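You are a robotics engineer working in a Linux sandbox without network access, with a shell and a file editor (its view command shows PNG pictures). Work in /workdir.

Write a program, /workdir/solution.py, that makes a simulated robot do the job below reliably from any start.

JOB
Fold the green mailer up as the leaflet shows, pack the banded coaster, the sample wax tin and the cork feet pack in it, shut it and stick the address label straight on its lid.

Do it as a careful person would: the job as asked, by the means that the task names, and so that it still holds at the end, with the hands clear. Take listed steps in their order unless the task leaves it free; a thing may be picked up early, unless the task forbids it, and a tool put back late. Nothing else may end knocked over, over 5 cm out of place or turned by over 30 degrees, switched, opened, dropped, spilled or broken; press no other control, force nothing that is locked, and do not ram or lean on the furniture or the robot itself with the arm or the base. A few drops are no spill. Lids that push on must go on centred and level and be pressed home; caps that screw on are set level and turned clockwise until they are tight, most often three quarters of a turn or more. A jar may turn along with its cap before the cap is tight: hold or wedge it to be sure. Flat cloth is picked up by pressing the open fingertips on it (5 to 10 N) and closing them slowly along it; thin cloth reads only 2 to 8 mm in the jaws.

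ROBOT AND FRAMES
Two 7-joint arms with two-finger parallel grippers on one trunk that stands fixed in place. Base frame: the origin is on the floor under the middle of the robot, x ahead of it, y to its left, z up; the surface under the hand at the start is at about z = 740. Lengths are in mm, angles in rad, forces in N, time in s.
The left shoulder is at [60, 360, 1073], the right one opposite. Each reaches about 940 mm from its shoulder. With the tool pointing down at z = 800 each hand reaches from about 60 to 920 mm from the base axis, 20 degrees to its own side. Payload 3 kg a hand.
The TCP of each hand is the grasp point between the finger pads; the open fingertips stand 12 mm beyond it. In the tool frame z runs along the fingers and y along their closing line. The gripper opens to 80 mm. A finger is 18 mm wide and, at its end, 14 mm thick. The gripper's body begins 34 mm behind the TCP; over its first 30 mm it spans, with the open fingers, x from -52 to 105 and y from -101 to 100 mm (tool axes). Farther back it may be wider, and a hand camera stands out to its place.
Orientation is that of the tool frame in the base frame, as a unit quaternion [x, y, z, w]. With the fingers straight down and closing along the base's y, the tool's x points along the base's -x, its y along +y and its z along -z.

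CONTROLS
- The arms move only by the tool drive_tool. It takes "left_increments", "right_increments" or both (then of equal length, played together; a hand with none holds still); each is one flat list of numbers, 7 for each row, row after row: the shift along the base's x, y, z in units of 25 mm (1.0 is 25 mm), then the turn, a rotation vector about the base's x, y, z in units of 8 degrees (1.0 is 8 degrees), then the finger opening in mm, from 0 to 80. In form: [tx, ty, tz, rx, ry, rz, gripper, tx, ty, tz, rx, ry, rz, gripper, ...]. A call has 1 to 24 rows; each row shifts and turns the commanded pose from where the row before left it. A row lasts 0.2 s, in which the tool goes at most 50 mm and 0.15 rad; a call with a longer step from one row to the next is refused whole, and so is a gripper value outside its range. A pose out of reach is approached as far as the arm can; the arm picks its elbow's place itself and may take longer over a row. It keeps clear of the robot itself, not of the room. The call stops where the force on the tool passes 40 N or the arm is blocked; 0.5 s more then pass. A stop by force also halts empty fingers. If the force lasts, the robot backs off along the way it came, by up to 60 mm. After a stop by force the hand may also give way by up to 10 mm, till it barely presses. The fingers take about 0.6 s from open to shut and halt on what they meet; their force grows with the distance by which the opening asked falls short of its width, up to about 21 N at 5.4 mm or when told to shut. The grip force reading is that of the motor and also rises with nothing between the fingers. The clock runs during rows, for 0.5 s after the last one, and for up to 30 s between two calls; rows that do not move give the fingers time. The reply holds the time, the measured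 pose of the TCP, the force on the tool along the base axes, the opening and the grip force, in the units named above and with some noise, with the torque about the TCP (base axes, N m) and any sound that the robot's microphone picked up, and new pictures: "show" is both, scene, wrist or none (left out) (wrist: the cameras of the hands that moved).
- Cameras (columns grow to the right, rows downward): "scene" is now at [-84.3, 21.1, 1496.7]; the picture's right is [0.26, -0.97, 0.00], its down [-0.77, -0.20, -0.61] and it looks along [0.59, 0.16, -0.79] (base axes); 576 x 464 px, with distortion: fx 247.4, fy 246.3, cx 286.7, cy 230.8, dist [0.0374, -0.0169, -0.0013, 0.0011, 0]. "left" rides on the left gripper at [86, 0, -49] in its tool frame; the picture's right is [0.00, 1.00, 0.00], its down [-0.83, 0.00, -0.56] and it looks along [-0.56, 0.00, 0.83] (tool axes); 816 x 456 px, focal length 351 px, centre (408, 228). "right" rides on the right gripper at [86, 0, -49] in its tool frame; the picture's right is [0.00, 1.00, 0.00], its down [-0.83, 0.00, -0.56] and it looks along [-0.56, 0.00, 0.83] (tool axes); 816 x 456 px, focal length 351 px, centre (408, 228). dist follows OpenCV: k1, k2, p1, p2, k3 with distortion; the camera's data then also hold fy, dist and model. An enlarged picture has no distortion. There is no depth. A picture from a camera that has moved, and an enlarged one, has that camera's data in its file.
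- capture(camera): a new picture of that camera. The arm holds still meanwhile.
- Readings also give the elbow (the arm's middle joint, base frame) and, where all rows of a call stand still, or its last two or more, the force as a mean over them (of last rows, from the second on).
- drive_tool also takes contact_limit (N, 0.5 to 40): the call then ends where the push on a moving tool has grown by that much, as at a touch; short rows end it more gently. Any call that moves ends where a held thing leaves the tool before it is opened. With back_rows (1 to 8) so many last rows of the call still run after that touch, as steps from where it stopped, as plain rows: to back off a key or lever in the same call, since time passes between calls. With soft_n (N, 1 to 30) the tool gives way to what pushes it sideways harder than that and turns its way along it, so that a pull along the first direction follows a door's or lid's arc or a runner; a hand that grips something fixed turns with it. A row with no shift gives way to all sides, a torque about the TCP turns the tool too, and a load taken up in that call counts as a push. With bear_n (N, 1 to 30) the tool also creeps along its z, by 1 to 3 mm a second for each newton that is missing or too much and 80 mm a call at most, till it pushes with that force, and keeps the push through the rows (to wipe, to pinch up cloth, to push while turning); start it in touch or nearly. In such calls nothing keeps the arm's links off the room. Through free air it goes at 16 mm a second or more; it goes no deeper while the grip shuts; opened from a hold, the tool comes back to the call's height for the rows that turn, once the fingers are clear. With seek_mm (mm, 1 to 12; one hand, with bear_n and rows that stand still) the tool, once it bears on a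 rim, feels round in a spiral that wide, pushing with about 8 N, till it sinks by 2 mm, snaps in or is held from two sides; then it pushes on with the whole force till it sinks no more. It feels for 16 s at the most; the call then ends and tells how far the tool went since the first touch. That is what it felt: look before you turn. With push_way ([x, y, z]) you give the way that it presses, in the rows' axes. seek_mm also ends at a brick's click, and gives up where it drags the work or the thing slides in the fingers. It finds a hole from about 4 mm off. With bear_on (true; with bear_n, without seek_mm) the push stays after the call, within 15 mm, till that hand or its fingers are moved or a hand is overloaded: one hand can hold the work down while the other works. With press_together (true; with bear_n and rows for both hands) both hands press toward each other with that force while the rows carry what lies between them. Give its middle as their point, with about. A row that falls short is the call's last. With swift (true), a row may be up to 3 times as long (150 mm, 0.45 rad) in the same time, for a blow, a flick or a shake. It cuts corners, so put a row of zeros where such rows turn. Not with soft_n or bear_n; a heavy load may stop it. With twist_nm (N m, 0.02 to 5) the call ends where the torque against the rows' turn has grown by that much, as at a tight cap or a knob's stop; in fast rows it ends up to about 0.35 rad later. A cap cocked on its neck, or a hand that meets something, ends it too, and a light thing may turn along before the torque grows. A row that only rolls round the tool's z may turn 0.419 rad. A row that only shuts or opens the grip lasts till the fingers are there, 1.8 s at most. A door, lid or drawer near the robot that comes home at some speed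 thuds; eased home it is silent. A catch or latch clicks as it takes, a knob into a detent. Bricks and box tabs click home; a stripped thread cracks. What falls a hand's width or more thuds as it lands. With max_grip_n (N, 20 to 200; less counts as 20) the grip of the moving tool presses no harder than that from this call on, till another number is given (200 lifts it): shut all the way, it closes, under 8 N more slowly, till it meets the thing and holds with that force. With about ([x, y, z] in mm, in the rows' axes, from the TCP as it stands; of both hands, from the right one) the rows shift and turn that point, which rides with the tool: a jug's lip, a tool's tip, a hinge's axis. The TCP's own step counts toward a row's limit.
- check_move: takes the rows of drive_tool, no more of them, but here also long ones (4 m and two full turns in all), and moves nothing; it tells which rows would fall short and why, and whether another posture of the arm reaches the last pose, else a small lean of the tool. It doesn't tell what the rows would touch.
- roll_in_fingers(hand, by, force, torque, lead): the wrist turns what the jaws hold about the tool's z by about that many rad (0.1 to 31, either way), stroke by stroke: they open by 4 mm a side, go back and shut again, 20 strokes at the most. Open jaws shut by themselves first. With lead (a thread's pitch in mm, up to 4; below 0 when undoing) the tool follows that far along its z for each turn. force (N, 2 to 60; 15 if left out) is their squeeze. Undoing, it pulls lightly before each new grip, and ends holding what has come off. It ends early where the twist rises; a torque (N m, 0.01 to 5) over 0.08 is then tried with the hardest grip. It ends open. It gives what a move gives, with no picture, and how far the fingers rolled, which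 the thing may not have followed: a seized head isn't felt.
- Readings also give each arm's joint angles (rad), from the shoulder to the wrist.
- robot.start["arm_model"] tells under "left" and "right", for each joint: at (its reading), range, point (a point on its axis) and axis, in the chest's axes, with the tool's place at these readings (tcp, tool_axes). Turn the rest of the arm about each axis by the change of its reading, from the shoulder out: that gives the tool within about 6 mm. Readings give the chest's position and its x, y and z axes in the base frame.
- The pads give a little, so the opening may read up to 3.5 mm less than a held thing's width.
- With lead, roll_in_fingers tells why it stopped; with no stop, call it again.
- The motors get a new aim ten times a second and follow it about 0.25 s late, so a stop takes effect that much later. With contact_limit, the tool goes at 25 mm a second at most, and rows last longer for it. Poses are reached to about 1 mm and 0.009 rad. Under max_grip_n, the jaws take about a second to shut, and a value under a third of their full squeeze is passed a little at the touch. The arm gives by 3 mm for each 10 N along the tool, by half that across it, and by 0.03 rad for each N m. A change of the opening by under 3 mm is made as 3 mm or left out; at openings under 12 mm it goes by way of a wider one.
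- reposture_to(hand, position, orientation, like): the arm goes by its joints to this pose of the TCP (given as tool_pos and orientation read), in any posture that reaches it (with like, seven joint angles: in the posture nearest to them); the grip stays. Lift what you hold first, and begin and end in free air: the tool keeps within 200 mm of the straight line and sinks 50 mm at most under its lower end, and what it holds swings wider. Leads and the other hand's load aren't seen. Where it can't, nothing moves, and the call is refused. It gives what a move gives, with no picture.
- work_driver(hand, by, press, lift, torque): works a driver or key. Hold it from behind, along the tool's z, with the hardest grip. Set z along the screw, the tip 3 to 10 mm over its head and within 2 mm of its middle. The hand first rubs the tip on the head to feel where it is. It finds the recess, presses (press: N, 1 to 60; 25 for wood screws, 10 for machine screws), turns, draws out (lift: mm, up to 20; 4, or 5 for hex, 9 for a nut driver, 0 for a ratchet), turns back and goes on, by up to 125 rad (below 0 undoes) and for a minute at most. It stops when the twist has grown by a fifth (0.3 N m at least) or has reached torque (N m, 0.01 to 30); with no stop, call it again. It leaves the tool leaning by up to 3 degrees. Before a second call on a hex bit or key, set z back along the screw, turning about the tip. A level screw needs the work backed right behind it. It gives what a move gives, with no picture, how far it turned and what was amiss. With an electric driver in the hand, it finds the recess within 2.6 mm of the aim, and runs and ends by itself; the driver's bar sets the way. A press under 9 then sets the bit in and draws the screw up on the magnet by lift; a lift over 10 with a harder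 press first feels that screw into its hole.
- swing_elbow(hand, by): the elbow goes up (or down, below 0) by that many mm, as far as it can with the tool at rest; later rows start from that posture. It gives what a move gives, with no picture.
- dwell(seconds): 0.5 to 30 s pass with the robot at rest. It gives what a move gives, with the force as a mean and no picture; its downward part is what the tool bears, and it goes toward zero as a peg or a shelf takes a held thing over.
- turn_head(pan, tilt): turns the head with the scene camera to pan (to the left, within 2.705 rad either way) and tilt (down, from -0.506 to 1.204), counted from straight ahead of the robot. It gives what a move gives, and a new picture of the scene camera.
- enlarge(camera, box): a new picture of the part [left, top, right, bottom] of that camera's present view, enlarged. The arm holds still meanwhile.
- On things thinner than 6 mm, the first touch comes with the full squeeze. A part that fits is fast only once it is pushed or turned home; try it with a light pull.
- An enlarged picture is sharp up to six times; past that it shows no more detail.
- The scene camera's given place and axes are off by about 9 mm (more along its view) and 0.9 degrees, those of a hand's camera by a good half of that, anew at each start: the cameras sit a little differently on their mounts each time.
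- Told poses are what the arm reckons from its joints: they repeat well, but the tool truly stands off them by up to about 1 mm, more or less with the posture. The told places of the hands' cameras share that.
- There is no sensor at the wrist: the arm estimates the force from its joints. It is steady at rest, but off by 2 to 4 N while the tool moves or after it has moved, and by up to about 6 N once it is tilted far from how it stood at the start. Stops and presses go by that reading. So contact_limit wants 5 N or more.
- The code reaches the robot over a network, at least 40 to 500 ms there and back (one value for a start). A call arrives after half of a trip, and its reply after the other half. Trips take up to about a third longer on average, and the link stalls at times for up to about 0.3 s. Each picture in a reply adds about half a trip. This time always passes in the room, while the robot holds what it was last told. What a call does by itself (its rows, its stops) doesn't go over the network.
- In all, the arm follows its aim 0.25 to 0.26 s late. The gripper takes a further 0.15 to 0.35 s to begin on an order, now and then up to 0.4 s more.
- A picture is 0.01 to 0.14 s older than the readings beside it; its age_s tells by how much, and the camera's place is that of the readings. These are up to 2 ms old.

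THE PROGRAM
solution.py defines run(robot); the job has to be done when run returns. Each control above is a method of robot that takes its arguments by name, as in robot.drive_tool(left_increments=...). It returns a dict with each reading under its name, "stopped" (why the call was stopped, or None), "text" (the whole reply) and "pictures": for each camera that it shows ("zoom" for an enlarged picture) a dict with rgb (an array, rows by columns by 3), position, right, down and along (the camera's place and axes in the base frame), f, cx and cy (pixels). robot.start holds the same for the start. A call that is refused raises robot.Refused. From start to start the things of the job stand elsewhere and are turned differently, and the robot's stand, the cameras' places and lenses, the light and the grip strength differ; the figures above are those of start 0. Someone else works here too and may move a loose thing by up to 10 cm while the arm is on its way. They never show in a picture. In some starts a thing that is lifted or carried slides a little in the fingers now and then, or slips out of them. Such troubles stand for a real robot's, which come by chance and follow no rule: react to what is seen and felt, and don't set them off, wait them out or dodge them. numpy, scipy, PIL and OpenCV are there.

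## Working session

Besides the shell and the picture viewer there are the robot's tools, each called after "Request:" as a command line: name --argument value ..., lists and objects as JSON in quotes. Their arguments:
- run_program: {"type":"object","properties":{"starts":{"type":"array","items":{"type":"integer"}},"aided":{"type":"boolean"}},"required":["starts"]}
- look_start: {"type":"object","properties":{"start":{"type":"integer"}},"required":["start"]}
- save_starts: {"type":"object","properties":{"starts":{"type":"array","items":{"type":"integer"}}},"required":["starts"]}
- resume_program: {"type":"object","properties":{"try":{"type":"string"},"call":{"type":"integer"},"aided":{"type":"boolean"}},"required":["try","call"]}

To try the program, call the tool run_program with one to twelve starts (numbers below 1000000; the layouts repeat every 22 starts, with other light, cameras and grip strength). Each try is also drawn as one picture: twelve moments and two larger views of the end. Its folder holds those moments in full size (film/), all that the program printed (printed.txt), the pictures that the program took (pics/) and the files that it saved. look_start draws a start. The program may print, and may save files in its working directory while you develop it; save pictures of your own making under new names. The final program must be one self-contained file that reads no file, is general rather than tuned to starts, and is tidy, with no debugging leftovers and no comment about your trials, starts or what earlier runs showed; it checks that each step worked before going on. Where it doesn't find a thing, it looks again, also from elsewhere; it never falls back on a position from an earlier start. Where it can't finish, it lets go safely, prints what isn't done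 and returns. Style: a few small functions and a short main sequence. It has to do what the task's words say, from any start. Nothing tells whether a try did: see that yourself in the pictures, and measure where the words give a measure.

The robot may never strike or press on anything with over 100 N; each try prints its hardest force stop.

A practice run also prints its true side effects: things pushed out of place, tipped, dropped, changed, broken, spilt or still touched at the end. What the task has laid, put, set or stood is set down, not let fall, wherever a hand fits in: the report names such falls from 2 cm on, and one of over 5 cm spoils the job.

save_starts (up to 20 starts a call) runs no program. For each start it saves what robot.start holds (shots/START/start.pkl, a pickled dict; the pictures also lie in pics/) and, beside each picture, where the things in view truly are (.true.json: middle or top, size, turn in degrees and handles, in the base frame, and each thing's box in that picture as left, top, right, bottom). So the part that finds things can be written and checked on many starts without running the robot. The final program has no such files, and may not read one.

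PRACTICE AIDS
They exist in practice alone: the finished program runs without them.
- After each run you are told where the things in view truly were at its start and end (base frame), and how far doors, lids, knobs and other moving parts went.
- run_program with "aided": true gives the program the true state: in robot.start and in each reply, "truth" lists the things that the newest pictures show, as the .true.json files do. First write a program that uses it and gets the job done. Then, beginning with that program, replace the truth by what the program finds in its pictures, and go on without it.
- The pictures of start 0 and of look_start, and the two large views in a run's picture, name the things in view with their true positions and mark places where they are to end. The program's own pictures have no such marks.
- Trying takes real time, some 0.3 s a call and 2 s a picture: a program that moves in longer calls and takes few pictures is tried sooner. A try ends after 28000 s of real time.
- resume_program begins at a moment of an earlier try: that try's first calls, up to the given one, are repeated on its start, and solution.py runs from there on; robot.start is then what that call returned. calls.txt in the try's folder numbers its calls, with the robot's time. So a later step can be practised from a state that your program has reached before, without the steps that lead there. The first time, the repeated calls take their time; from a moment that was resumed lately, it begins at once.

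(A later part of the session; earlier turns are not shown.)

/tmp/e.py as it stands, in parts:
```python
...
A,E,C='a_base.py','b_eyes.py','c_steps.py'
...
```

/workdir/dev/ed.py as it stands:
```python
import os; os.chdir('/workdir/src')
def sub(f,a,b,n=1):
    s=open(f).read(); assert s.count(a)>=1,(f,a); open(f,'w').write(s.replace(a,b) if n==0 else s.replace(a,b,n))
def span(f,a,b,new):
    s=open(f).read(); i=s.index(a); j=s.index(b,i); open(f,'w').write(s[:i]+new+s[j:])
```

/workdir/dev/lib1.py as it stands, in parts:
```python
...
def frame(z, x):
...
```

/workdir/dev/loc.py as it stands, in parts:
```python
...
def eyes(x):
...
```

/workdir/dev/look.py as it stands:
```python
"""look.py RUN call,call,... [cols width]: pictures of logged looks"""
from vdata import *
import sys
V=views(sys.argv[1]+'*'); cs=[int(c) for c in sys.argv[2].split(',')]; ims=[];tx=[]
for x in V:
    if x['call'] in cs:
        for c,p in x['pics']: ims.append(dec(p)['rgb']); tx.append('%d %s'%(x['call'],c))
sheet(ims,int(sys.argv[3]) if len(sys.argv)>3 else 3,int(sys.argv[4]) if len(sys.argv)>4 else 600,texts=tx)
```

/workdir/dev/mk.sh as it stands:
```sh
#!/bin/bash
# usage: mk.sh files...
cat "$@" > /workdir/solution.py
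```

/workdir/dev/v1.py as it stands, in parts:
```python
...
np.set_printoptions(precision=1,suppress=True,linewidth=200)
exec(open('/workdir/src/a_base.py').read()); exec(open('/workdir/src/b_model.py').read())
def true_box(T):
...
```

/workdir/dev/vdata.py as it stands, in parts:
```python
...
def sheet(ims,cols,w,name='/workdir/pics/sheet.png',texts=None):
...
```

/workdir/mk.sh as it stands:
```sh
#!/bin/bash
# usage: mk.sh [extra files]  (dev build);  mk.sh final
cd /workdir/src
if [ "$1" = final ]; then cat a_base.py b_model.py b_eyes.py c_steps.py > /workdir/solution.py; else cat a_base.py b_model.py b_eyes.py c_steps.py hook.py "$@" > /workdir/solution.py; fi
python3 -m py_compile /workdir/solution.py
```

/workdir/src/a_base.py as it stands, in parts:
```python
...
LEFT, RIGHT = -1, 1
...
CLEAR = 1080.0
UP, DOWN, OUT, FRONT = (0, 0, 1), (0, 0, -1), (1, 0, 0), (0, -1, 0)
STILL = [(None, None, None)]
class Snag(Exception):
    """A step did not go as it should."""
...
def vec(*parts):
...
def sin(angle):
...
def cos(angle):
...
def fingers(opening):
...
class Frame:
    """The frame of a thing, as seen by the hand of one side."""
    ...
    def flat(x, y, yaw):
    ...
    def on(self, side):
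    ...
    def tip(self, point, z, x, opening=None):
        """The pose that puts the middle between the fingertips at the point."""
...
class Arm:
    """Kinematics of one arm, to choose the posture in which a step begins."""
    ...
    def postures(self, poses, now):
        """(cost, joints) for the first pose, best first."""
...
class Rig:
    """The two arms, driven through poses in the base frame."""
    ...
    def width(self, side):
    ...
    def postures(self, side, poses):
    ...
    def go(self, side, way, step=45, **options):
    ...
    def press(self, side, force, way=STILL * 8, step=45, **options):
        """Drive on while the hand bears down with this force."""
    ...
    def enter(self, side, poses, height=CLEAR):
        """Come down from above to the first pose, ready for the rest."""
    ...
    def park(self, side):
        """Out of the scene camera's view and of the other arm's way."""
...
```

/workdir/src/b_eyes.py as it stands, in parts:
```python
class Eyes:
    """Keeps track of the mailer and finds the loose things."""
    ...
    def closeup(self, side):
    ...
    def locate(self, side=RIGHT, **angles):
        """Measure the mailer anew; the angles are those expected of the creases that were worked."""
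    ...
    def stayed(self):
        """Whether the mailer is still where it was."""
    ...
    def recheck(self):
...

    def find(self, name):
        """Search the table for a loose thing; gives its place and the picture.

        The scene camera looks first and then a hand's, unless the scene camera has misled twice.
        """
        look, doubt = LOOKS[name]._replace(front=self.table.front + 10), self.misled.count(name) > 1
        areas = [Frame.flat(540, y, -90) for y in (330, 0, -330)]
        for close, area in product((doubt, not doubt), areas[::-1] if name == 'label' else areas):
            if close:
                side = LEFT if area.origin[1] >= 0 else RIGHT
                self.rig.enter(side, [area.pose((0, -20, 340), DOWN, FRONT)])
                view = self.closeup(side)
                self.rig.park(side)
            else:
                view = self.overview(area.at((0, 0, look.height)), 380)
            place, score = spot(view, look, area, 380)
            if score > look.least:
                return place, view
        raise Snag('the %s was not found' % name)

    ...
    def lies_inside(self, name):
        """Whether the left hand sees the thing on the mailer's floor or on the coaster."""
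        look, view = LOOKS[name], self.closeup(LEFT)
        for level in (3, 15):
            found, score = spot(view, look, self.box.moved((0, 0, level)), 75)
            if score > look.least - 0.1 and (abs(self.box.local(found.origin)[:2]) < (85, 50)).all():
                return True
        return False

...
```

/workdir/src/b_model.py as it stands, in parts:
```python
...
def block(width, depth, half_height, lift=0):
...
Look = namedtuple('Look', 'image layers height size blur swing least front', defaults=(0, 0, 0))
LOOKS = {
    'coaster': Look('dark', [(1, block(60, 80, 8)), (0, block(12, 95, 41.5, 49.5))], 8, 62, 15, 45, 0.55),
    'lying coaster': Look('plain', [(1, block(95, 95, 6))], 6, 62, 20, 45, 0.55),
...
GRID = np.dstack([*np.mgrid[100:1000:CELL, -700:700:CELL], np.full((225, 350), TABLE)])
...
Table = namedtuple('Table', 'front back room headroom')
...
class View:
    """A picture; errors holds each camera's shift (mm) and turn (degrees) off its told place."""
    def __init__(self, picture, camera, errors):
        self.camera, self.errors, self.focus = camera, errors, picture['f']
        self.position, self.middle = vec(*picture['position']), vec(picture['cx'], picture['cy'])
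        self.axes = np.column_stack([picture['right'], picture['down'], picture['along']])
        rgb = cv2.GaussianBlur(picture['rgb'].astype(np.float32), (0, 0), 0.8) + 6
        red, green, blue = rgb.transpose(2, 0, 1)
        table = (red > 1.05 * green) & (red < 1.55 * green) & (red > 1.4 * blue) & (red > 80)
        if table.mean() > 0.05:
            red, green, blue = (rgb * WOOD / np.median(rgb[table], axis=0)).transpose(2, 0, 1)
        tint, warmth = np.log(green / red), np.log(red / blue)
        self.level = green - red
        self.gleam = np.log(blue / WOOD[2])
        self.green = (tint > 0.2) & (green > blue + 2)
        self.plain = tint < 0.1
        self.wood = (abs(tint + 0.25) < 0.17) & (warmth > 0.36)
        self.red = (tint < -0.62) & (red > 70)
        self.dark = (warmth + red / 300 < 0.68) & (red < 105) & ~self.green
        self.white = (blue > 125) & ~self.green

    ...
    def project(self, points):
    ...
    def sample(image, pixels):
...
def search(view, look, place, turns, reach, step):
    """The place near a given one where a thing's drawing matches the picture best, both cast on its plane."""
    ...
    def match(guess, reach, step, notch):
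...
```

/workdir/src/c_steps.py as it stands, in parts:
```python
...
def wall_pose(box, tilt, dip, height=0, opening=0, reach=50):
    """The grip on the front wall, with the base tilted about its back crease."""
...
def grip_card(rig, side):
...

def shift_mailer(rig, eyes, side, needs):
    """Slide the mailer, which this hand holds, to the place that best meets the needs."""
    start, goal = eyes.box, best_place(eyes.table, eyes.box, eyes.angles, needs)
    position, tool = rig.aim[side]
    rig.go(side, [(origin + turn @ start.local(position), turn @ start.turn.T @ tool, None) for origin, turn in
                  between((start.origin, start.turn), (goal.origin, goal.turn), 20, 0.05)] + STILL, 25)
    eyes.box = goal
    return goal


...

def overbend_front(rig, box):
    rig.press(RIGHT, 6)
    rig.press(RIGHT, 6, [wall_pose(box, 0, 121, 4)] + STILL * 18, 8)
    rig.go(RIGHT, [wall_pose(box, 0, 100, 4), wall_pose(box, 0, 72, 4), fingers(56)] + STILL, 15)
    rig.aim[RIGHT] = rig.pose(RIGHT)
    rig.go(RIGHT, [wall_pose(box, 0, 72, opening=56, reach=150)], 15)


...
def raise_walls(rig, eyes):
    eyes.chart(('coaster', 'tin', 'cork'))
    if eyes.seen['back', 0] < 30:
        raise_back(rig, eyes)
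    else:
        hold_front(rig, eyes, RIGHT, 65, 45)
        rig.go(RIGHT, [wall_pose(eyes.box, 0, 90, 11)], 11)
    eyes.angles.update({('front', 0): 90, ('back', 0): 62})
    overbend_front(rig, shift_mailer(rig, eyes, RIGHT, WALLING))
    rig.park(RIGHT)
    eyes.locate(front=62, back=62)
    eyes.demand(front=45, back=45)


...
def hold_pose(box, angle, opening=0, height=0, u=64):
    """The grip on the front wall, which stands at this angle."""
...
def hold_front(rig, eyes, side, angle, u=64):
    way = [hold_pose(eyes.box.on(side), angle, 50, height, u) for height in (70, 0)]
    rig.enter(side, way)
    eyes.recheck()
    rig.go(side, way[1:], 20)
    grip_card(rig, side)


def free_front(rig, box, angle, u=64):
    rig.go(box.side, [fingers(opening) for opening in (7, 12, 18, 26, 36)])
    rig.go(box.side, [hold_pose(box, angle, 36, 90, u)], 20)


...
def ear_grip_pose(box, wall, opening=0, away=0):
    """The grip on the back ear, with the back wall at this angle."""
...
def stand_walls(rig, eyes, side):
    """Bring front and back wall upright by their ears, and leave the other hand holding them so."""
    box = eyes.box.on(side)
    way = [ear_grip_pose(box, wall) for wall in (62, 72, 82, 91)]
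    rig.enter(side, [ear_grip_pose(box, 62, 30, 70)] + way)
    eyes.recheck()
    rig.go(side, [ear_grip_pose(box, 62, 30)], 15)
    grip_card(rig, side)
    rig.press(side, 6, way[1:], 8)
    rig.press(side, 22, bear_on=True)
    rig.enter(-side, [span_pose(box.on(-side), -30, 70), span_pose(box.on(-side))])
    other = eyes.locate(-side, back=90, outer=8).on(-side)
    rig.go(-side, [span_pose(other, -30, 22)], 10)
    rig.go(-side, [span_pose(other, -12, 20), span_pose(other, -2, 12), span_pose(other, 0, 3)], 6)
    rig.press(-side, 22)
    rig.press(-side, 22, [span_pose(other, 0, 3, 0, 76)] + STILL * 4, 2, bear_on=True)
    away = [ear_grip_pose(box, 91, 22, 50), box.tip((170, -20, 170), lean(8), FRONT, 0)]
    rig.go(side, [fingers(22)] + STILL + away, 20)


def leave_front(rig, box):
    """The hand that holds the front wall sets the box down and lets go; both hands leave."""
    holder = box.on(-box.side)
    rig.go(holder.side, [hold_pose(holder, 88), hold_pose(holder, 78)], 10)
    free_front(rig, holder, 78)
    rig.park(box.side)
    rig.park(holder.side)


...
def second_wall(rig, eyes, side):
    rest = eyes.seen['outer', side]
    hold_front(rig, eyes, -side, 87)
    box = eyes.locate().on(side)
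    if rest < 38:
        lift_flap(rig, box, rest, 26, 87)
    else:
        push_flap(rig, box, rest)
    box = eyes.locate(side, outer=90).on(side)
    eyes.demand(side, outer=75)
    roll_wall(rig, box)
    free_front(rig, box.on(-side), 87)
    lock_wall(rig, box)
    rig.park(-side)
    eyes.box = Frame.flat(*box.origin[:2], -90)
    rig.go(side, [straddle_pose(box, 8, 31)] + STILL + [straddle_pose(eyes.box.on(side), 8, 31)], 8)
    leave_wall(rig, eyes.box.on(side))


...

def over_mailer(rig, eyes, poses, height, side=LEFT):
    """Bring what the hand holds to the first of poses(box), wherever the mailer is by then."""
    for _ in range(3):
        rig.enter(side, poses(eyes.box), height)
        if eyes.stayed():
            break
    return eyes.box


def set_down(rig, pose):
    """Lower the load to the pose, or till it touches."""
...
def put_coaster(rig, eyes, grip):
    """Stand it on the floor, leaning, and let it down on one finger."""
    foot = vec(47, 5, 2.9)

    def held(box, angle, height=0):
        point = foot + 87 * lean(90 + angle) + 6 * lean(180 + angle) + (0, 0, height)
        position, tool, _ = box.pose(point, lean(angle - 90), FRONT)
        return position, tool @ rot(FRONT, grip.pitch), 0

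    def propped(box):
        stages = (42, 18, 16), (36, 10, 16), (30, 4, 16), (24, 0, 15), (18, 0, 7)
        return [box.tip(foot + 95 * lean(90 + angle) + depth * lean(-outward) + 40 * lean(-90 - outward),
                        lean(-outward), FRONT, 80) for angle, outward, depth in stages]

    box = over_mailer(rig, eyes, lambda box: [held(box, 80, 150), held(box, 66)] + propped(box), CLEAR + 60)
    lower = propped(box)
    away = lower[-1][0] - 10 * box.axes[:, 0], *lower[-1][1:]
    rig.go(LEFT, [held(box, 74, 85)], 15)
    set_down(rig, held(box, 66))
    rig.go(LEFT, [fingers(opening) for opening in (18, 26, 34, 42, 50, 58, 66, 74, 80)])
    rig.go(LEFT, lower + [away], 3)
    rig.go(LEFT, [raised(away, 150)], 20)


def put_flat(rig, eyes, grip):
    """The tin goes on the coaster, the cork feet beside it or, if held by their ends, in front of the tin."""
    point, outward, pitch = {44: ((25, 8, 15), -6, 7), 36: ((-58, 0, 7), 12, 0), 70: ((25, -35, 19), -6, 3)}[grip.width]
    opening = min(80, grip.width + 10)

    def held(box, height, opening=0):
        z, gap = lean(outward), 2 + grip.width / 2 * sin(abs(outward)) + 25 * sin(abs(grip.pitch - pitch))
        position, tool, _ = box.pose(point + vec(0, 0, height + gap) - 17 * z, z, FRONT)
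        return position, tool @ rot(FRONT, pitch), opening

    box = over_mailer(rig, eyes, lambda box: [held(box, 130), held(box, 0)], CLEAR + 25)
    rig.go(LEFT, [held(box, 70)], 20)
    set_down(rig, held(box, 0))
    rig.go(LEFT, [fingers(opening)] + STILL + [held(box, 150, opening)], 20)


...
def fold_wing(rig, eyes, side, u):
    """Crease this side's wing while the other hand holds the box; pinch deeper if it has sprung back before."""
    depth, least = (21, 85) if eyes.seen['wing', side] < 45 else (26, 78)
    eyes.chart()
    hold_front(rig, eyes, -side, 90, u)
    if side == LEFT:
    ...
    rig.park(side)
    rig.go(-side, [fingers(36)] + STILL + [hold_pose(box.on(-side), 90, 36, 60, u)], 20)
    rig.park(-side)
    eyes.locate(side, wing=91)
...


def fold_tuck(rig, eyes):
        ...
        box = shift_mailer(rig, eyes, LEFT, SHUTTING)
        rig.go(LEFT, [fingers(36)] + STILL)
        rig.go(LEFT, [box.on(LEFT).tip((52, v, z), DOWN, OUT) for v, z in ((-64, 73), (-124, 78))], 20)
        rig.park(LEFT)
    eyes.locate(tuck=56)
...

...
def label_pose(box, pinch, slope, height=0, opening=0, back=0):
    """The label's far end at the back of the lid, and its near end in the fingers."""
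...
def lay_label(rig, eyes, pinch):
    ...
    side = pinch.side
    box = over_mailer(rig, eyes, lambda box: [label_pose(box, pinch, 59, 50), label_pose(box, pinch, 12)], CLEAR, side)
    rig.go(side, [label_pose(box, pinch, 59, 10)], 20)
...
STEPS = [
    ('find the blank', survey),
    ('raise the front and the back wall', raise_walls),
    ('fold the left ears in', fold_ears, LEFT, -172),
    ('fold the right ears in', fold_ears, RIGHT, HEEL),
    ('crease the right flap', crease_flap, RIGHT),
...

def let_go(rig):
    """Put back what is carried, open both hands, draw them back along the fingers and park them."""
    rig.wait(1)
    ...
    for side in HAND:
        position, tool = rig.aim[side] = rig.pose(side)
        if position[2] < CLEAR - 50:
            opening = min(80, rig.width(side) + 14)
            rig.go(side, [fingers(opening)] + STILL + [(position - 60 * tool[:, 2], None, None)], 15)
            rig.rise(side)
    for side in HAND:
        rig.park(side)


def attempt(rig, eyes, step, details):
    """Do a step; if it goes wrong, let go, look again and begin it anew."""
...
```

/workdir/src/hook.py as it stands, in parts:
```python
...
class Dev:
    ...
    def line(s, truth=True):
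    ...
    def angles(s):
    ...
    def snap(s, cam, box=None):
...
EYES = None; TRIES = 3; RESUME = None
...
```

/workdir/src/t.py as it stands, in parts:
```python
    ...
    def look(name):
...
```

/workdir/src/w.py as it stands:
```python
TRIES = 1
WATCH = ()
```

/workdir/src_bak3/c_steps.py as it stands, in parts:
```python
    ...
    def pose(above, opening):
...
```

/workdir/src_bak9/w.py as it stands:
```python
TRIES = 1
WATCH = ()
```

```bash
cd /workdir/dev; cat > y4.py <<'E'
import re,glob,numpy as np,collections
np.set_printoptions(precision=1,suppress=True,linewidth=200)
D=collections.defaultdict(list); S=collections.defaultdict(list)
for f in glob.glob('/workdir/runs/15[234]_*/log.txt')+glob.glob('/workdir/runs/148_*/log.txt'):
    last=None
    for l in open(f):
        m=re.match(r'@\d+ (\S*) locate at (\[.*?\]).*mis (\d+)',l)
        if m:
            b=np.array(eval(m[2]))
            if last is not None and re.search('hold_front|swing_lid|first_wall|put_|lay_label',m[1]): D[m[1]].append(np.r_[abs(b-last),int(m[3])])
            last=b
        m=re.match(r'@\d+ (\S*) (find|refine|lies_inside|label_on_lid) (\w*).*score (\[.*\])',l)
        if m and eval(m[4]): S[m[2],m[3] if m[3].isalpha() else ''].append(eval(m[4])[-1])
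for k,v in D.items(): v=np.array(v); print(k,len(v),'med',np.median(v,0),'90%',np.percentile(v,90,axis=0),'max',v.max(0))
for k,v in sorted(S.items()): print(k,len(v),np.sort(v)[:12].round(2).tolist(),np.median(v))
E
python3 y4.py
```

```text
fold_ears/hold_front 93 med [0.4 0.2 0.1 0. ] 90% [0.9 0.6 0.2 8. ] max [  1.2   2.4   0.4 447. ]
crease_flap/hold_front 48 med [  0.6   0.3   0.3 198. ] 90% [  1.    1.    0.4 285.6] max [  1.4   1.3   0.5 479. ]
close_side/first_wall 181 med [0.7 0.6 0.2 0. ] 90% [  2.1   2.1   1.2 184. ] max [  9.9   4.1   4.6 419. ]
pack/put_coaster 40 med [0.6 0.1 0.  0. ] 90% [4.1 0.2 0.1 0.7] max [ 6.   0.9  0.3 17. ]
pack/put_flat 81 med [0.2 0.1 0.  0. ] 90% [0.6 0.2 0.1 0. ] max [ 6.3  1.7  0.2 17. ]
fold_wing/hold_front 20 med [1.  0.3 0.3 0. ] 90% [2.  1.  0.7 0. ] max [2.2 2.6 0.9 7. ]
fold_tuck/hold_front 14 med [1.7 0.4 0.5 2. ] 90% [ 3.2  1.7  1.5 12.4] max [ 3.3  1.7  1.6 14. ]
shut/swing_lid 36 med [0.1 0.1 0.  7. ] 90% [ 0.3  0.2  0.1 57. ] max [  0.8   0.2   0.1 123. ]
stick_label/lay_label 36 med [1.  0.2 0.1 0. ] 90% [2.5 0.4 0.1 2. ] max [2.8 0.6 0.2 7. ]
crease_lid/hold_front 60 med [1.5 0.3 0.3 0. ] 90% [2.2 0.9 0.7 4. ] max [ 3.9  1.5  1.3 79. ]
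('find', 'coaster') 97 [0.56, 0.56, 0.56, 0.57, 0.57, 0.58, 0.58, 0.58, 0.58, 0.58, 0.59, 0.59] 0.74
('find', 'cork') 93 [0.61, 0.64, 0.65, 0.65, 0.65, 0.66, 0.67, 0.68, 0.69, 0.69, 0.7, 0.71] 0.75
('find', 'label') 38 [0.83, 0.85, 0.85, 0.85, 0.86, 0.86, 0.87, 0.87, 0.87, 0.87, 0.87, 0.88] 0.9
('find', 'tin') 96 [0.43, 0.45, 0.48, 0.48, 0.49, 0.49, 0.53, 0.53, 0.53, 0.53, 0.53, 0.54] 0.595
('label_on_lid', '') 73 [0.8, 0.8, 0.82, 0.82, 0.83, 0.83, 0.83, 0.83, 0.84, 0.84, 0.84, 0.84] 0.86
('label_on_lid', 'None') 38 [0.01, 0.01, 0.01, 0.01, 0.01, 0.01, 0.01, 0.01, 0.01, 0.01, 0.01, 0.01] 0.01
('lies_inside', 'cork') 46 [0.01, 0.01, 0.01, 0.01, 0.01, 0.01, 0.01, 0.01, 0.64, 0.64, 0.65, 0.65] 0.68
('lies_inside', 'lying') 39 [0.85, 0.87, 0.87, 0.87, 0.87, 0.88, 0.88, 0.88, 0.88, 0.89, 0.89, 0.89] 0.92
('lies_inside', 'tin') 45 [0.13, 0.14, 0.14, 0.15, 0.16, 0.18, 0.33, 0.38, 0.38, 0.38, 0.39, 0.39] 0.42
('refine', '') 6 [0.11, 0.23, 0.23, 0.24, 0.25, 0.3] 0.235
('refine', 'coaster') 39 [0.85, 0.87, 0.88, 0.88, 0.89, 0.89, 0.9, 0.9, 0.9, 0.9, 0.9, 0.91] 0.93
('refine', 'cork') 43 [0.73, 0.73, 0.74, 0.76, 0.76, 0.77, 0.77, 0.77, 0.78, 0.78, 0.78, 0.79] 0.79
('refine', 'tin') 46 [0.66, 0.67, 0.7, 0.71, 0.72, 0.73, 0.73, 0.73, 0.73, 0.74, 0.74, 0.74] 0.76
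```

```bash
cd /workdir; grep -E "find tin.*score \[(0.[0-9]+, )*0.(4|5[0-2])|refine +score|find.*score \[[^]]*," runs/15[234]_*/log.txt runs/148_*/log.txt | sed 's/runs.//; s/.log.txt//' | cut -c1-150
```

```text
152_start232:@377 pack/pick find tin [765.7 217.5] -90 score [0.22, 0.22, 0.23, 0.56]
152_start234:@353 pack/pick find tin [713.7 116.3] -90 score [0.21, 0.21, 0.25, 0.62]
152_start236:@294 pack/pick refine  score [0.11]
153_start251:@287 pack/pick find tin [708.  224.2] -90 score [0.45]
154_start271:@297 pack/pick find tin [784.5 288.8] -90 score [0.48]
154_start276:@294 pack/pick find tin [766.  218.5] -90 score [0.49]
154_start280:@32 raise_walls find coaster [ 493.1 -481.4] -72 score [0.54, 0.5, 0.52, 0.41, 0.47, 0.59]
154_start280:@278 pack/pick find coaster [ 666.4 -703.3] -138 score [0.54, 0.54, 0.58]
154_start280:@287 pack/pick find coaster [ 673.1 -709.9] -138 score [0.54, 0.54, 0.59]
154_start280:@296 pack/pick find coaster [ 672.7 -709.7] -139 score [0.54, 0.54, 0.58]
154_start280:@305 pack/pick find coaster [ 675.6 -712.5] -139 score [0.54, 0.54, 0.58]
154_start280:@314 pack/pick find coaster [ 672.  -709.2] -138 score [0.54, 0.54, 0.58]
154_start283:@33 raise_walls find tin [774.  320.2] -90 score [0.49]
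154_start283:@300 pack/pick find tin [774.  319.5] -90 score [0.48]
148_start12:@287 pack/pick find tin [766.2 218.7] -90 score [0.43]
148_start15:@32 raise_walls find coaster [ 282.7 -336.5] -90 score [0.54, 0.59]
148_start15:@262 pack/pick find coaster [ 283.2 -336. ] -90 score [0.52, 0.59]
148_start15:@266 pack/pick refine  score [0.23]
148_start15:@274 pack/pick find coaster [ 282.5 -336.7] -91 score [0.52, 0.59]
148_start15:@278 pack/pick refine  score [0.23]
148_start15:@286 pack/pick find coaster [ 283.2 -336.5] -90 score [0.52, 0.59]
148_start15:@290 pack/pick refine  score [0.25]
148_start15:@298 pack/pick find coaster [ 282.5 -336.5] -90 score [0.51, 0.59]
148_start15:@302 pack/pick refine  score [0.24]
148_start184:@385 pack/pick refine  score [0.3]
```

```bash
cd /workdir/dev; cat > y5.py <<'E'
from vdata import *
import json,re
exec(''.join(open('/workdir/src/%s.py'%f).read() for f in ('a_base','b_model','b_eyes')))
def load(f): return dict(json.load(open(f[:-4]+'.json')),rgb=np.array(Image.open(f).convert('RGB')))
ims=[];tx=[]
for run,src,W in (('155_start281','154_start281',(56,80,2.6,56,56)),('156_start182','148_start182',(35.5,2.4,36,2.8,36,2.8,36,36))):
    err={k:vec(*v) for k,v in eval([l for l in open('/workdir/runs/%s/log.txt'%src) if l.startswith('STEP 1 ')][0].split('\t')[1])['errors'].items()}
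    fs=[f for f in sorted(glob.glob('/workdir/runs/%s/pics/*right.png'%run))]
    print(len(fs),err['right'])
    for f,w in zip(fs[-len(W):],W):
        if w<10 or w>70: continue
        p=load(f); v=View(p,'right',err); A=v.axes
        C=np.array([[0,1,0],[-.83,0,-.56],[-.56,0,.83]]).T; C/=np.linalg.norm(C,axis=0); tool=A@C.T; pos=v.position-tool@vec(86,0,-49)
        pads=vec(*product([9],np.outer((-1,1),w/2+vec(3,4,5)).ravel(),(-2,1,4)))
        px=v.project(pos+pads@tool.T); g=v.sample(v.green,px[None]).mean(); im=p['rgb'].copy()
        for q in px: cv2.circle(im,tuple(q.astype(int).tolist()),1,(255,0,0),-1)
        ims.append(im[256:,208:608]); tx.append('%.2f'%g)
sheet(ims,4,400,texts=tx)
E
python3 y5.py
```

```text
5 [-0.812 -8.559  0.195 -0.155  0.552 -0.095]
8 [ 1.711 -0.312  5.698 -0.281  0.667 -0.198]
```

View /workdir/pics/sheet.png

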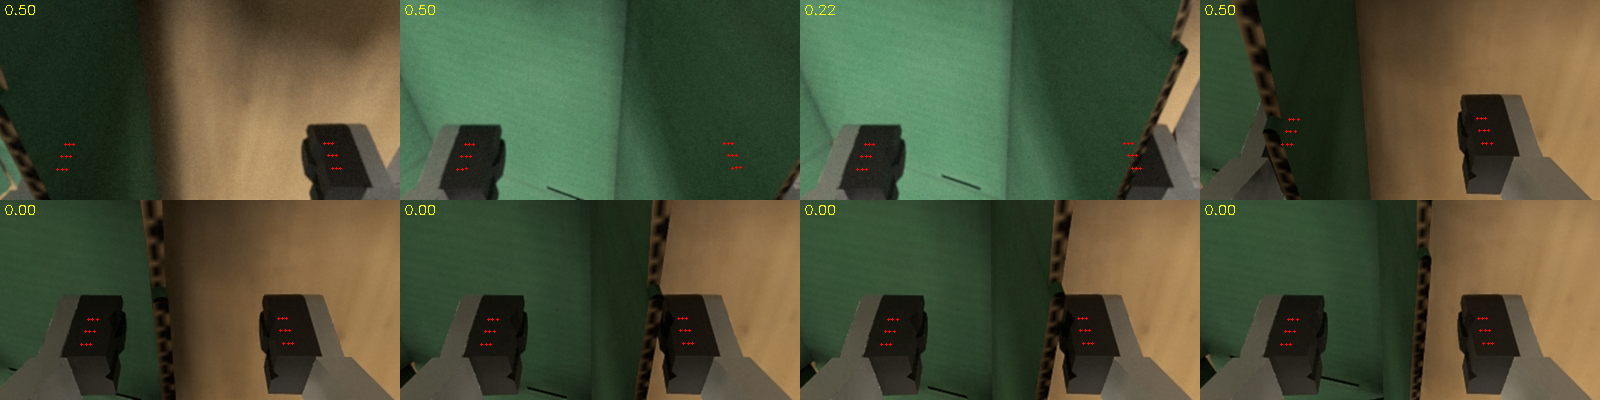

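```bash
cd /workdir; python3 - <<'E'
import sys; sys.path.insert(0,'/workdir/dev')
from ed import sub
M='/workdir/src/b_model.py'; Y='/workdir/src/b_eyes.py'; C='/workdir/src/c_steps.py'
sub(M,"(warmth + red / 300 < 0.68) & (red < 105) & ~self.green","np.interp(warmth + red / 300, (0.4, 0.9), (1, 0)) * ~self.green")
sub(M,"""    'coaster': Look('dark', [(1, block(60, 80, 8)), (0, block(12, 95, 41.5, 49.5))], 8, 62, 15, 45, 0.55),""",
"""    'coaster': Look('dark', [(1, block(60, 80, 8)), (0, block(12, 95, 12, 20)), (0.4, block(12, 95, 18, 49.5)),
                             (0, block(12, 95, 12, 79))], 8, 62, 15, 45, 0.6),""")
sub(Y,"""        areas = [Frame.flat(540, y, -90) for y in (330, 0, -330)]
        for close, area in product((doubt, not doubt), areas[::-1] if name == 'label' else areas):
            if close:
                side = LEFT if area.origin[1] >= 0 else RIGHT
                self.rig.enter(side, [area.pose((0, -20, 340), DOWN, FRONT)])
""","""        areas = [Frame.flat(540, y, -90) for y in ((-330, 0, 330) if name == 'label' else (330, 0))]
        for close, area in product((doubt, not doubt), areas):
            if close:
                side = LEFT if area.origin[1] >= 0 else RIGHT
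                self.rig.enter(side, [area.on(side).pose((-70, 0, 340), DOWN, (-1, 0, 0))])
""")
sub(Y,"score > look.least - 0.1 and (abs","score > 0.65 * look.least and (abs")
sub(Y,"""    def find(self, name):""",'''    def clings(self, side):
        """Whether card hides a fingertip from this hand's camera."""
        view, (position, tool) = self.closeup(side), self.rig.pose(side)
        tips = vec(*product([9], np.outer((-1, 1), self.rig.width(side) / 2 + vec(2, 3, 4)).ravel(), (1, 3, 5)))
        return view.sample(view.green, view.project(position + tips @ tool.T)[None]).mean() > 0.25

    def find(self, name):''')
sub(C,'''def shift_mailer(rig''','''def release_card(rig, eyes, side, opening):
    """Open the fingers and draw them off the card; if it clings to one, set it back, grip it and open anew."""
    for _ in range(4):
        rig.go(side, [fingers(share * opening) for share in (0.2, 0.35, 0.5, 0.75, 1, 1)])
        position, tool = rig.aim[side] = rig.pose(side)
        rig.go(side, [(position - 33 * tool[:, 2], None, None)], 15)
        if not eyes.clings(side):
            return
        rig.go(side, [(position, None, None)], 15)
        grip_card(rig, side)
    raise Snag('the card clings to the fingers')


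def approach(rig, eyes, side, poses, height=CLEAR):
    """Bring the hand to the first of poses(box), wherever the mailer is by then; gives the mailer's frame."""
    for _ in range(3):
        rig.enter(side, poses(eyes.box), height)
        if eyes.stayed():
            return eyes.box
    raise Snag('the mailer keeps moving')


def shift_mailer(rig''')
sub(C,'''def over_mailer(rig, eyes, poses, height, side=LEFT):
    """Bring what the hand holds to the first of poses(box), wherever the mailer is by then."""
    for _ in range(3):
        rig.enter(side, poses(eyes.box), height)
        if eyes.stayed():
            break
    return eyes.box


''','')
sub(C,"over_mailer(rig, eyes, lambda box: [held(box, 80","approach(rig, eyes, LEFT, lambda box: [held(box, 80")
sub(C,"over_mailer(rig, eyes, lambda box: [held(box, 130","approach(rig, eyes, LEFT, lambda box: [held(box, 130")
sub(C,"over_mailer(rig, eyes, lambda box: [label_pose(box, pinch, 59, 50), label_pose(box, pinch, 12)], CLEAR, side)","approach(rig, eyes, side, lambda box: [label_pose(box, pinch, 59, 50), label_pose(box, pinch, 12)])")
sub(C,"def overbend_front(rig, box):","def overbend_front(rig, eyes, box):")
sub(C,"""wall_pose(box, 0, 72, 4), fingers(56)] + STILL, 15)
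    rig.aim[RIGHT] = rig.pose(RIGHT)
""","""wall_pose(box, 0, 72, 4)], 15)
    release_card(rig, eyes, RIGHT, 56)
""")
sub(C,"overbend_front(rig, shift_mailer","overbend_front(rig, eyes, shift_mailer")
sub(C,"""    way = [hold_pose(eyes.box.on(side), angle, 50, height, u) for height in (70, 0)]
    rig.enter(side, way)
    eyes.recheck()
    rig.go(side, way[1:], 20)
""","""    box = approach(rig, eyes, side, lambda box: [hold_pose(box.on(side), angle, 50, height, u) for height in (70, 0)])
    rig.go(side, [hold_pose(box.on(side), angle, 50, height, u) for height in (50, 0)], 20)
""")
sub(C,"""def free_front(rig, box, angle, u=64):
    rig.go(box.side, [fingers(opening) for opening in (7, 12, 18, 26, 36)])
    rig.go(box.side, [hold_pose(box, angle, 36, 90, u)], 20)
""","""def free_front(rig, eyes, box, angle):
    release_card(rig, eyes, box.side, 36)
    rig.go(box.side, [hold_pose(box, angle, 36, 90)], 20)
""")
sub(C,"""    box = eyes.box.on(side)
    way = [ear_grip_pose(box, wall) for wall in (62, 72, 82, 91)]
    rig.enter(side, [ear_grip_pose(box, 62, 30, 70)] + way)
    eyes.recheck()
    rig.go(side, [ear_grip_pose(box, 62, 30)], 15)
    grip_card(rig, side)
    rig.press(side, 6, way[1:], 8)
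""","""    def raising(box):
        return [ear_grip_pose(box.on(side), wall) for wall in (62, 72, 82, 91)]

    box = approach(rig, eyes, side, lambda box: [ear_grip_pose(box.on(side), 62, 30, 70)] + raising(box)).on(side)
    rig.go(side, [ear_grip_pose(box, 62, 30)], 15)
    grip_card(rig, side)
    rig.press(side, 6, raising(box)[1:], 8)
""")
sub(C,"def leave_front(rig, box):","def leave_front(rig, eyes, box):")
sub(C,"free_front(rig, holder, 78)","free_front(rig, eyes, holder, 78)")
sub(C,"""    leave_front(rig, box)
    eyes.locate(side, front=65, front_ear""","""    leave_front(rig, eyes, box)
    eyes.locate(side, front=65, front_ear""")
sub(C,"        leave_front(rig, box)","        leave_front(rig, eyes, box)")
sub(C,"free_front(rig, box.on(-side), 87)","free_front(rig, eyes, box.on(-side), 87)")
sub(C,"""    rig.go(-side, [fingers(36)] + STILL + [hold_pose(box.on(-side), 90, 36, 60, u)], 20)
""","""    release_card(rig, eyes, -side, 36)
""")
sub(C,"""        rig.go(LEFT, [fingers(36)] + STILL)
        rig.go(LEFT, [box.on(LEFT).tip((52, v, z), DOWN, OUT) for v, z in ((-64, 73), (-124, 78))], 20)
""","""        release_card(rig, eyes, LEFT, 36)
        rig.go(LEFT, [box.on(LEFT).tip((52, -124, 78), DOWN, OUT)], 20)
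""")
sub(C,'''def let_go(rig):''','''def let_go(rig, eyes):''')
sub(C,'''        position, tool = rig.aim[side] = rig.pose(side)
        if position[2] < CLEAR - 50:
            opening = min(80, rig.width(side) + 14)
            rig.go(side, [fingers(opening)] + STILL + [(position - 60 * tool[:, 2], None, None)], 15)
''','''        position, tool = rig.aim[side] = rig.pose(side)
        if position[2] < CLEAR - 50:
            if rig.holding[side] and rig.width(side) < 6:
                release_card(rig, eyes, side, 24)
            else:
                rig.go(side, [fingers(min(80, rig.width(side) + 14))] + STILL)
            rig.go(side, [(position - 60 * tool[:, 2], None, None)], 15)
''')
sub(C,"                let_go(rig)\n                if step","                let_go(rig, eyes)\n                if step")
sub(C,"                let_go(rig)\n            print","                let_go(rig, eyes)\n            print")
E
grep -n "leave_front\|free_front\|over_mailer\|recheck\|let_go" src/[abc]_*.py src/hook.py src/full.py src/mock_eyes.py | cut -c1-140; awk 'length>120' src/[abc]_*.py; cat mock.sh; cat src/mock_eyes.py | head -70
```

```text
src/b_eyes.py:94:    def recheck(self):
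src/b_eyes.py:204:    eyes.recheck()
src/c_steps.py:163:    eyes.recheck()
src/c_steps.py:201:def free_front(rig, eyes, box, angle):
src/c_steps.py:367:def leave_front(rig, eyes, box):
src/c_steps.py:371:    free_front(rig, eyes, holder, 78)
src/c_steps.py:381:    leave_front(rig, eyes, box)
src/c_steps.py:394:        leave_front(rig, eyes, box)
src/c_steps.py:426:    free_front(rig, eyes, box.on(-side), 87)
src/c_steps.py:660:    eyes.recheck()
src/c_steps.py:790:def let_go(rig, eyes):
src/c_steps.py:815:                let_go(rig, eyes)
src/c_steps.py:831:                let_go(rig, eyes)
src/mock_eyes.py:13:    def recheck(s): pass
src/mock_eyes.py:53:    rig = Rig(Tagged(robot)); let_go(rig); eyes = Eyes(rig)
#!/bin/bash
# mock.sh layouts|all steps
OMP_NUM_THREADS=1 python3 /workdir/dev/mock.py "${1:-all}" $2 | sed -E 's/prepare_side\/?//g; s/raise_walls\/?//g; s/first_wall\/?//g; s/second_wall\/?//g; s/crease_/c_/g' | grep -v '^$'

import sys
RealEyes = Eyes
class Blind:
    def bareness(s, *a): return 1
class Eyes:
    crowding = RealEyes.crowding
    def __init__(s, rig):
        s.rig = rig; T = s.T = rig.robot.T; m = T['green mailer']; s.box = Frame.flat(*m['centre'][:2], m['yaw']); s.angles = dict.fromkeys(PANELS, 0)
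        s.seen = dict(s.angles); s.n = 0; s.back = rig.robot.back; s.edge = np.clip(s.back - 556, m['centre'][0] - 200, m['centre'][0] - 130); s.chart()
    def locate(s, side=RIGHT, **a): s.angles.update({part(n, side): v for n, v in a.items()}); s.rig.robot.m.card = mailer_outline(s.box, s.angles, 14); return s.box
    def demand(s, side=RIGHT, **k): s.seen = dict(s.angles)
    def recheck(s): pass
    def stayed(s): return True
    def find(s, name):
        t = s.T[dict(coaster='coaster stand', tin='sample wax tin', cork='cork feet pack', label='address label')[name]]
        yaw = -90 if name == 'tin' else (t['yaw'] + 90 * (name == 'cork') + 180) % 180 - 180
        return Frame.flat(*t['centre'][:2], yaw), Blind()
    def chart(s, names=()):
        T = s.T; free = np.ones(GRID.shape[:2], np.uint8); tall = free * 0
        for n in ['mailer leaflet', 'label feeder', 'coaster stand'] + [dict(tin='sample wax tin', cork='cork feet pack')[x] for x in names if x != 'coaster']:
            t = T[n]; L = Frame.flat(*t['centre'][:2], t['yaw']).local(GRID); a, b = t['size'][:2]
            if s.rig.robot.C: free[(np.hypot(L[..., 0], L[..., 1]) < 23) if 'tin' in n else (abs(L[..., 0]) < a / 2) & (abs(L[..., 1]) < b / 2)] = 0
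            if 'leaf' in n: tall = 1 - free
        free[GRID[..., 0] > s.back] = 0
        s.table = Table(s.edge, s.back, clearance(free), clearance(1 - tall))
    def refine(s, name, place): return place
    def label_on_lid(s): s.n += 1; return (0, 0, 0) if s.n > 1 else None
    def lies_inside(s, name): return True
class Tagged:
    def __init__(s, m): s.m = m
    def __getattr__(s, n):
        f = sys._getframe(1); out = []
        while f and f.f_code.co_name not in ('run', '_run', 'main'):
            if 'self' not in f.f_locals and 's' not in f.f_locals and f.f_code.co_name not in ('attempt', '<lambda>'): out.append((f.f_code.co_name, f.f_lineno - f.f_code.co_firstlineno))
            f = f.f_back
        w = out[::-1][:2]
        s.m.tag = STAGE + '/'.join(n for n, _ in w) + (':%d' % w[-1][1] if w else '')
        return getattr(s.m, n)
STAGE = ''
_bp = best_place
def best_place(*a):
    b = _bp(*a); NOTES.append('(%d,%d,%d)' % (*b.origin[:2], round(b.yaw))); return b
_bg = best_grip
def best_grip(rig, eyes, name, place, view):
    g = _bg(rig, eyes, name, place, view); z = grip_poses(place, g)[1][1]
    if g.turn and name != 'tin' or z[2, 2] > -0.999: NOTES.append('%s t%d p%d r%d' % (name, g.turn, g.pitch, round(np.degrees(np.arcsin(abs(z[2, 1]))))))
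    return g
def run(robot):
    global NOTES
    NOTES = robot.notes
    global STAGE
    rig = Rig(Tagged(robot)); let_go(rig); eyes = Eyes(rig)
    for k, (_, step, *d) in enumerate(STEPS):
        if k in robot.steps:
            if k in (7, 8, 9):
                for side in HAND: eyes.locate(side, front=89, back=89, **WALL)
            if k == 12 and hasattr(robot, 'lid'): eyes.seen['lid', 0] = robot.lid
            STAGE = '%d.' % k
            try: step(rig, eyes, *d)
            except Snag as e:
                if 'go home' not in str(e): raise
```

```bash
cd /workdir; cat > src/t.py <<'E'
TRIES = 3
_cl = Eyes.clings
def _c(e, side):
    r = _cl(e, side); DEV.snap('scene'); print('CLINGS', r, DEV.line()); return r
Eyes.clings = _c
def main(robot):
    global EYES
    rig = Rig(robot); EYES = e = Eyes(rig); S = STATE
    e.errors.update({a: vec(*b) for a, b in S['errors'].items()}); e.angles.update({('front', 0): 90, ('back', 0): 62}); rig.opening[RIGHT] = 0; rig.holding[RIGHT] = True
    e.box = box = Frame.flat(490, 64.5, -90); e.table = Table(335, 890, np.ones(GRID.shape[:2]), np.ones(GRID.shape[:2]))
    rig.aim[RIGHT] = wall_pose(box, 0, 121, 4)[:2]
    rig.go(RIGHT, [wall_pose(box, 0, 100, 4), wall_pose(box, 0, 72, 4)], 15)
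    release_card(rig, e, RIGHT, 56)
    rig.go(RIGHT, [wall_pose(box, 0, 72, opening=56, reach=150)], 15)
    rig.park(RIGHT)
    e.locate(front=62, back=62); e.seen = dict(e.seen)
    for name in ('coaster', 'tin', 'cork', 'label'):
        e.misled = [name] * 2; e.find(name)
    for _, step, *details in STEPS[2:3]:
        if not attempt(rig, e, step, details): return
E
echo "STATE = $(grep '^STEP 1 ' runs/154_start281/log.txt | cut -f2)" > src/r.py; ./mk.sh w.py r.py t.py
```

```text
(no output)
```

Request:
resume_program --try "154_start281" --call 92 --aided true

```text
start 281: the program crashed; ended at 197 s after 16 calls; force stops 0; side effects: none; picture: runs/157_start281/film.png
truly, at the start (base frame, mm): green mailer middle [462.0, 85.0, 741.0], turned -79.0 degrees; banded coaster middle [580.0, 380.0, 791.0], turned -90.0 degrees; green mailer inside top [466.0, 86.0, 743.0], turned -79.0 degrees; sample wax tin middle [648.0, 497.0, 748.0], turned -39.0 degrees; cork feet pack middle [694.0, 353.0, 748.0], turned 112.0 degrees; address label middle [489.0, -304.0, 815.0], turned -71.0 degrees; green mailer right back ear middle [581.0, -23.0, 741.0], turned to 0.0 degrees (shut 90.0, open 0.0); green mailer right inner wall middle [502.0, -121.0, 741.0], turned to 0.0 degrees (shut 90.0, open 0.0); mailer leaflet middle [758.0, -301.0, 873.0], turned -91.0 degrees; green mailer right wall top middle [495.0, -86.0, 741.0], turned to 0.0 degrees (shut 90.0, open 0.0); green mailer right lid wing middle [675.0, 7.0, 741.0], turned to 0.0 degrees (shut 90.0, open 0.0); green mailer right outer wall middle [488.0, -49.0, 741.0], turned to 0.0 degrees (shut 90.0, open 0.0); coaster stand middle [580.0, 380.0, 748.0], turned -128.0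 degrees; label feeder middle [514.0, -295.0, 777.0], turned -71.0 degrees; green mailer left inner wall middle [421.0, 291.0, 741.0], turned to 0.0 degrees (shut 90.0, open 0.0); green mailer back wall middle [558.0, 104.0, 741.0], turned to -0.0 degrees (shut 90.0, open 0.0)
truly, at the end (base frame, mm): green mailer middle [484.0, 65.0, 741.0], turned -90.0 degrees; banded coaster middle [580.0, 380.0, 791.0], turned -90.0 degrees; green mailer inside top [488.0, 65.0, 743.0], turned -90.0 degrees; sample wax tin middle [648.0, 497.0, 748.0], turned -39.0 degrees; cork feet pack middle [694.0, 353.0, 748.0], turned 112.0 degrees; address label middle [489.0, -304.0, 815.0], turned -71.0 degrees; rod pad middle [397.0, 800.0, 759.0], turned -90.0 degrees
truly, parts that move: green mailer right back ear turns from 90 (shut) to 0 (open) degrees: 0 at the start, 0 to 0.1 on the way, 0.1 at the end; green mailer right inner wall turns from 90 (shut) to 0 (open) degrees: 0 at the start, 0 to 0 on the way, -0 at the end; green mailer right wall top turns from 90 (shut) to 0 (open) degrees: 0 at the start, 0 to 0 on the way, -0 at the end; green mailer right lid wing turns from 90 (shut) to 0 (open) degrees: 0 at the start, 0 to 0.2 on the way, 0.2 at the end; green mailer right outer wall turns from 90 (shut) to 0 (open) degrees: 0 at the start, -0.8 to 1.4 on the way, 0.2 at the end; green mailer left inner wall turns from 90 (shut) to 0 (open) degrees: 0 at the start, 0 to 0 on the way, -0 at the end; green mailer back wall turns from 90 (shut) to 0 (open) degrees: -0 at the start, -0 to 135.5 on the way, 63.6 at the end; green mailer right front ear turns from 90 (shut) to 0 (open) degrees: -0 at the start, -0 to -0 on the way, -0 at the end
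Traceback (most recent call last):
  File "solution.py", line 1843, in run
    try: (main if 'main' in globals() else resumed if RESUME else _run)(DEV)
         ~~~~~~~~~~~~~~~~~~~~~~~~~~~~~~~~~~~~~~~~~~~~~~~~~~~~~~~~~~~~~~^^^^^
  File "solution.py", line 1868, in main
    e.misled = [name] * 2; e.find(name)
                           ~~~~~~^^^^^^
  File "solution.py", line 1787, in g
    try: res = f(e, *a, **kw); return res
               ~^^^^^^^^^^^^^
  File "solution.py", line 778, in find
    self.rig.enter(side, [area.on(side).pose((-70, 0, 340), DOWN, (-1, 0, 0))])
    ~~~~~~~~~~~~~~^^^^^^^^^^^^^^^^^^^^^^^^^^^^^^^^^^^^^^^^^^^^^^^^^^^^^^^^^^^^^
  File "solution.py", line 339, in enter
    self.fly(side, [self.above(side, poses[0], height)] + poses)
    ~~~~~~~~^^^^^^^^^^^^^^^^^^^^^^^^^^^^^^^^^^^^^^^^^^^^^^^^^^^^
  File "solution.py", line 329, in fly
    raise Snag('the %s arm cannot reach its place' % HAND[side])
<run_path>.Snag: the left arm cannot reach its place
```

```bash
cd /workdir; cut -f1 runs/157_start281/log.txt | grep -v '^~' | cut -c1-200; cat runs/157_start281/printed.txt | tail; cd dev; python3 look.py 157_start281 $(grep -E '^@.* find' ../runs/157_start281/log.txt | cut -d' ' -f1 | tr -d @ | paste -sd,) 3 520
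```

```text
CLINGS True | BW=63.9 FW=65.5 | [493, 64, 760] -90.0 16 L [0 1 2] 0.0/31 R [2 1 2] 56.0/0
CLINGS False | BW=63.6 FW=57.5 | [484, 65, 741] -90.0 0 L [0 1 1] 0.0/30 R [1 1 0] 56.4/0
@15  locate at [485.05, 63.94, -90.38] err [ 1.1  1.  -0.4] mis 0 FW=58 BW=65  
@16  find  score []
               ~^^^^^^^^^^^^^
  File "solution.py", line 778, in find
    self.rig.enter(side, [area.on(side).pose((-70, 0, 340), DOWN, (-1, 0, 0))])
    ~~~~~~~~~~~~~~^^^^^^^^^^^^^^^^^^^^^^^^^^^^^^^^^^^^^^^^^^^^^^^^^^^^^^^^^^^^^
  File "solution.py", line 339, in enter
    self.fly(side, [self.above(side, poses[0], height)] + poses)
    ~~~~~~~~^^^^^^^^^^^^^^^^^^^^^^^^^^^^^^^^^^^^^^^^^^^^^^^^^^^^
  File "solution.py", line 329, in fly
    raise Snag('the %s arm cannot reach its place' % HAND[side])
<run_path>.Snag: the left arm cannot reach its placeTraceback (most recent call last):
  File "/workdir/dev/look.py", line 8, in <module>
    sheet(ims,int(sys.argv[3]) if len(sys.argv)>3 else 3,int(sys.argv[4]) if len(sys.argv)>4 else 600,texts=tx)
    ~~~~~^^^^^^^^^^^^^^^^^^^^^^^^^^^^^^^^^^^^^^^^^^^^^^^^^^^^^^^^^^^^^^^^^^^^^^^^^^^^^^^^^^^^^^^^^^^^^^^^^^^^^^
  File "/workdir/dev/vdata.py", line 10, in sheet
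    h=int(w*ims[0].shape[0]/ims[0].shape[1]); T=[]
            ~~~^^^
IndexError: list index out of range
```

```bash
cd /workdir/dev; cat > y6.py <<'E'
import pickle,glob
exec(''.join(open('/workdir/src/%s.py'%f).read() for f in ('a_base','b_model','b_eyes')))
st=pickle.load(open(sorted(glob.glob('/workdir/shots/*/start.pkl'))[0],'rb'))
for side,y in ((LEFT,330),(LEFT,0),(RIGHT,-330)):
    arm=Arm(st,side); now=vec(-0.9,0.9,1.7,2.2,-0.95,1.3,0); out=[]
    for a in range(0,360,30):
        area=Frame.flat(540,y,-90).on(side); cam=vec(cos(a),sin(a),0)
        f=arm.postures([area.pose(70*cam+(0,0,340),DOWN,cam)],now); out.append('%d:%s'%(a,'%.0f'%f[0][0] if f else '-'))
    print(side,y,out)
E
python3 y6.py
```

```text
-1 330 ['0:1', '30:1', '60:1', '90:1', '120:1', '150:1', '180:-', '210:2', '240:1', '270:1', '300:1', '330:1']
-1 0 ['0:0', '30:0', '60:1', '90:1', '120:1', '150:1', '180:2', '210:-', '240:1', '270:0', '300:0', '330:0']
1 -330 ['0:1', '30:1', '60:1', '90:1', '120:1', '150:1', '180:-', '210:2', '240:1', '270:1', '300:1', '330:1']
```

```bash
cd /workdir; python3 - <<'E'
import sys; sys.path.insert(0,'/workdir/dev')
from ed import sub
sub('/workdir/src/b_eyes.py',"pose((-70, 0, 340), DOWN, (-1, 0, 0))","pose((180, 0, 340), DOWN, OUT)")
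E
./mk.sh w.py r.py t.py
```

```text
(no output)
```

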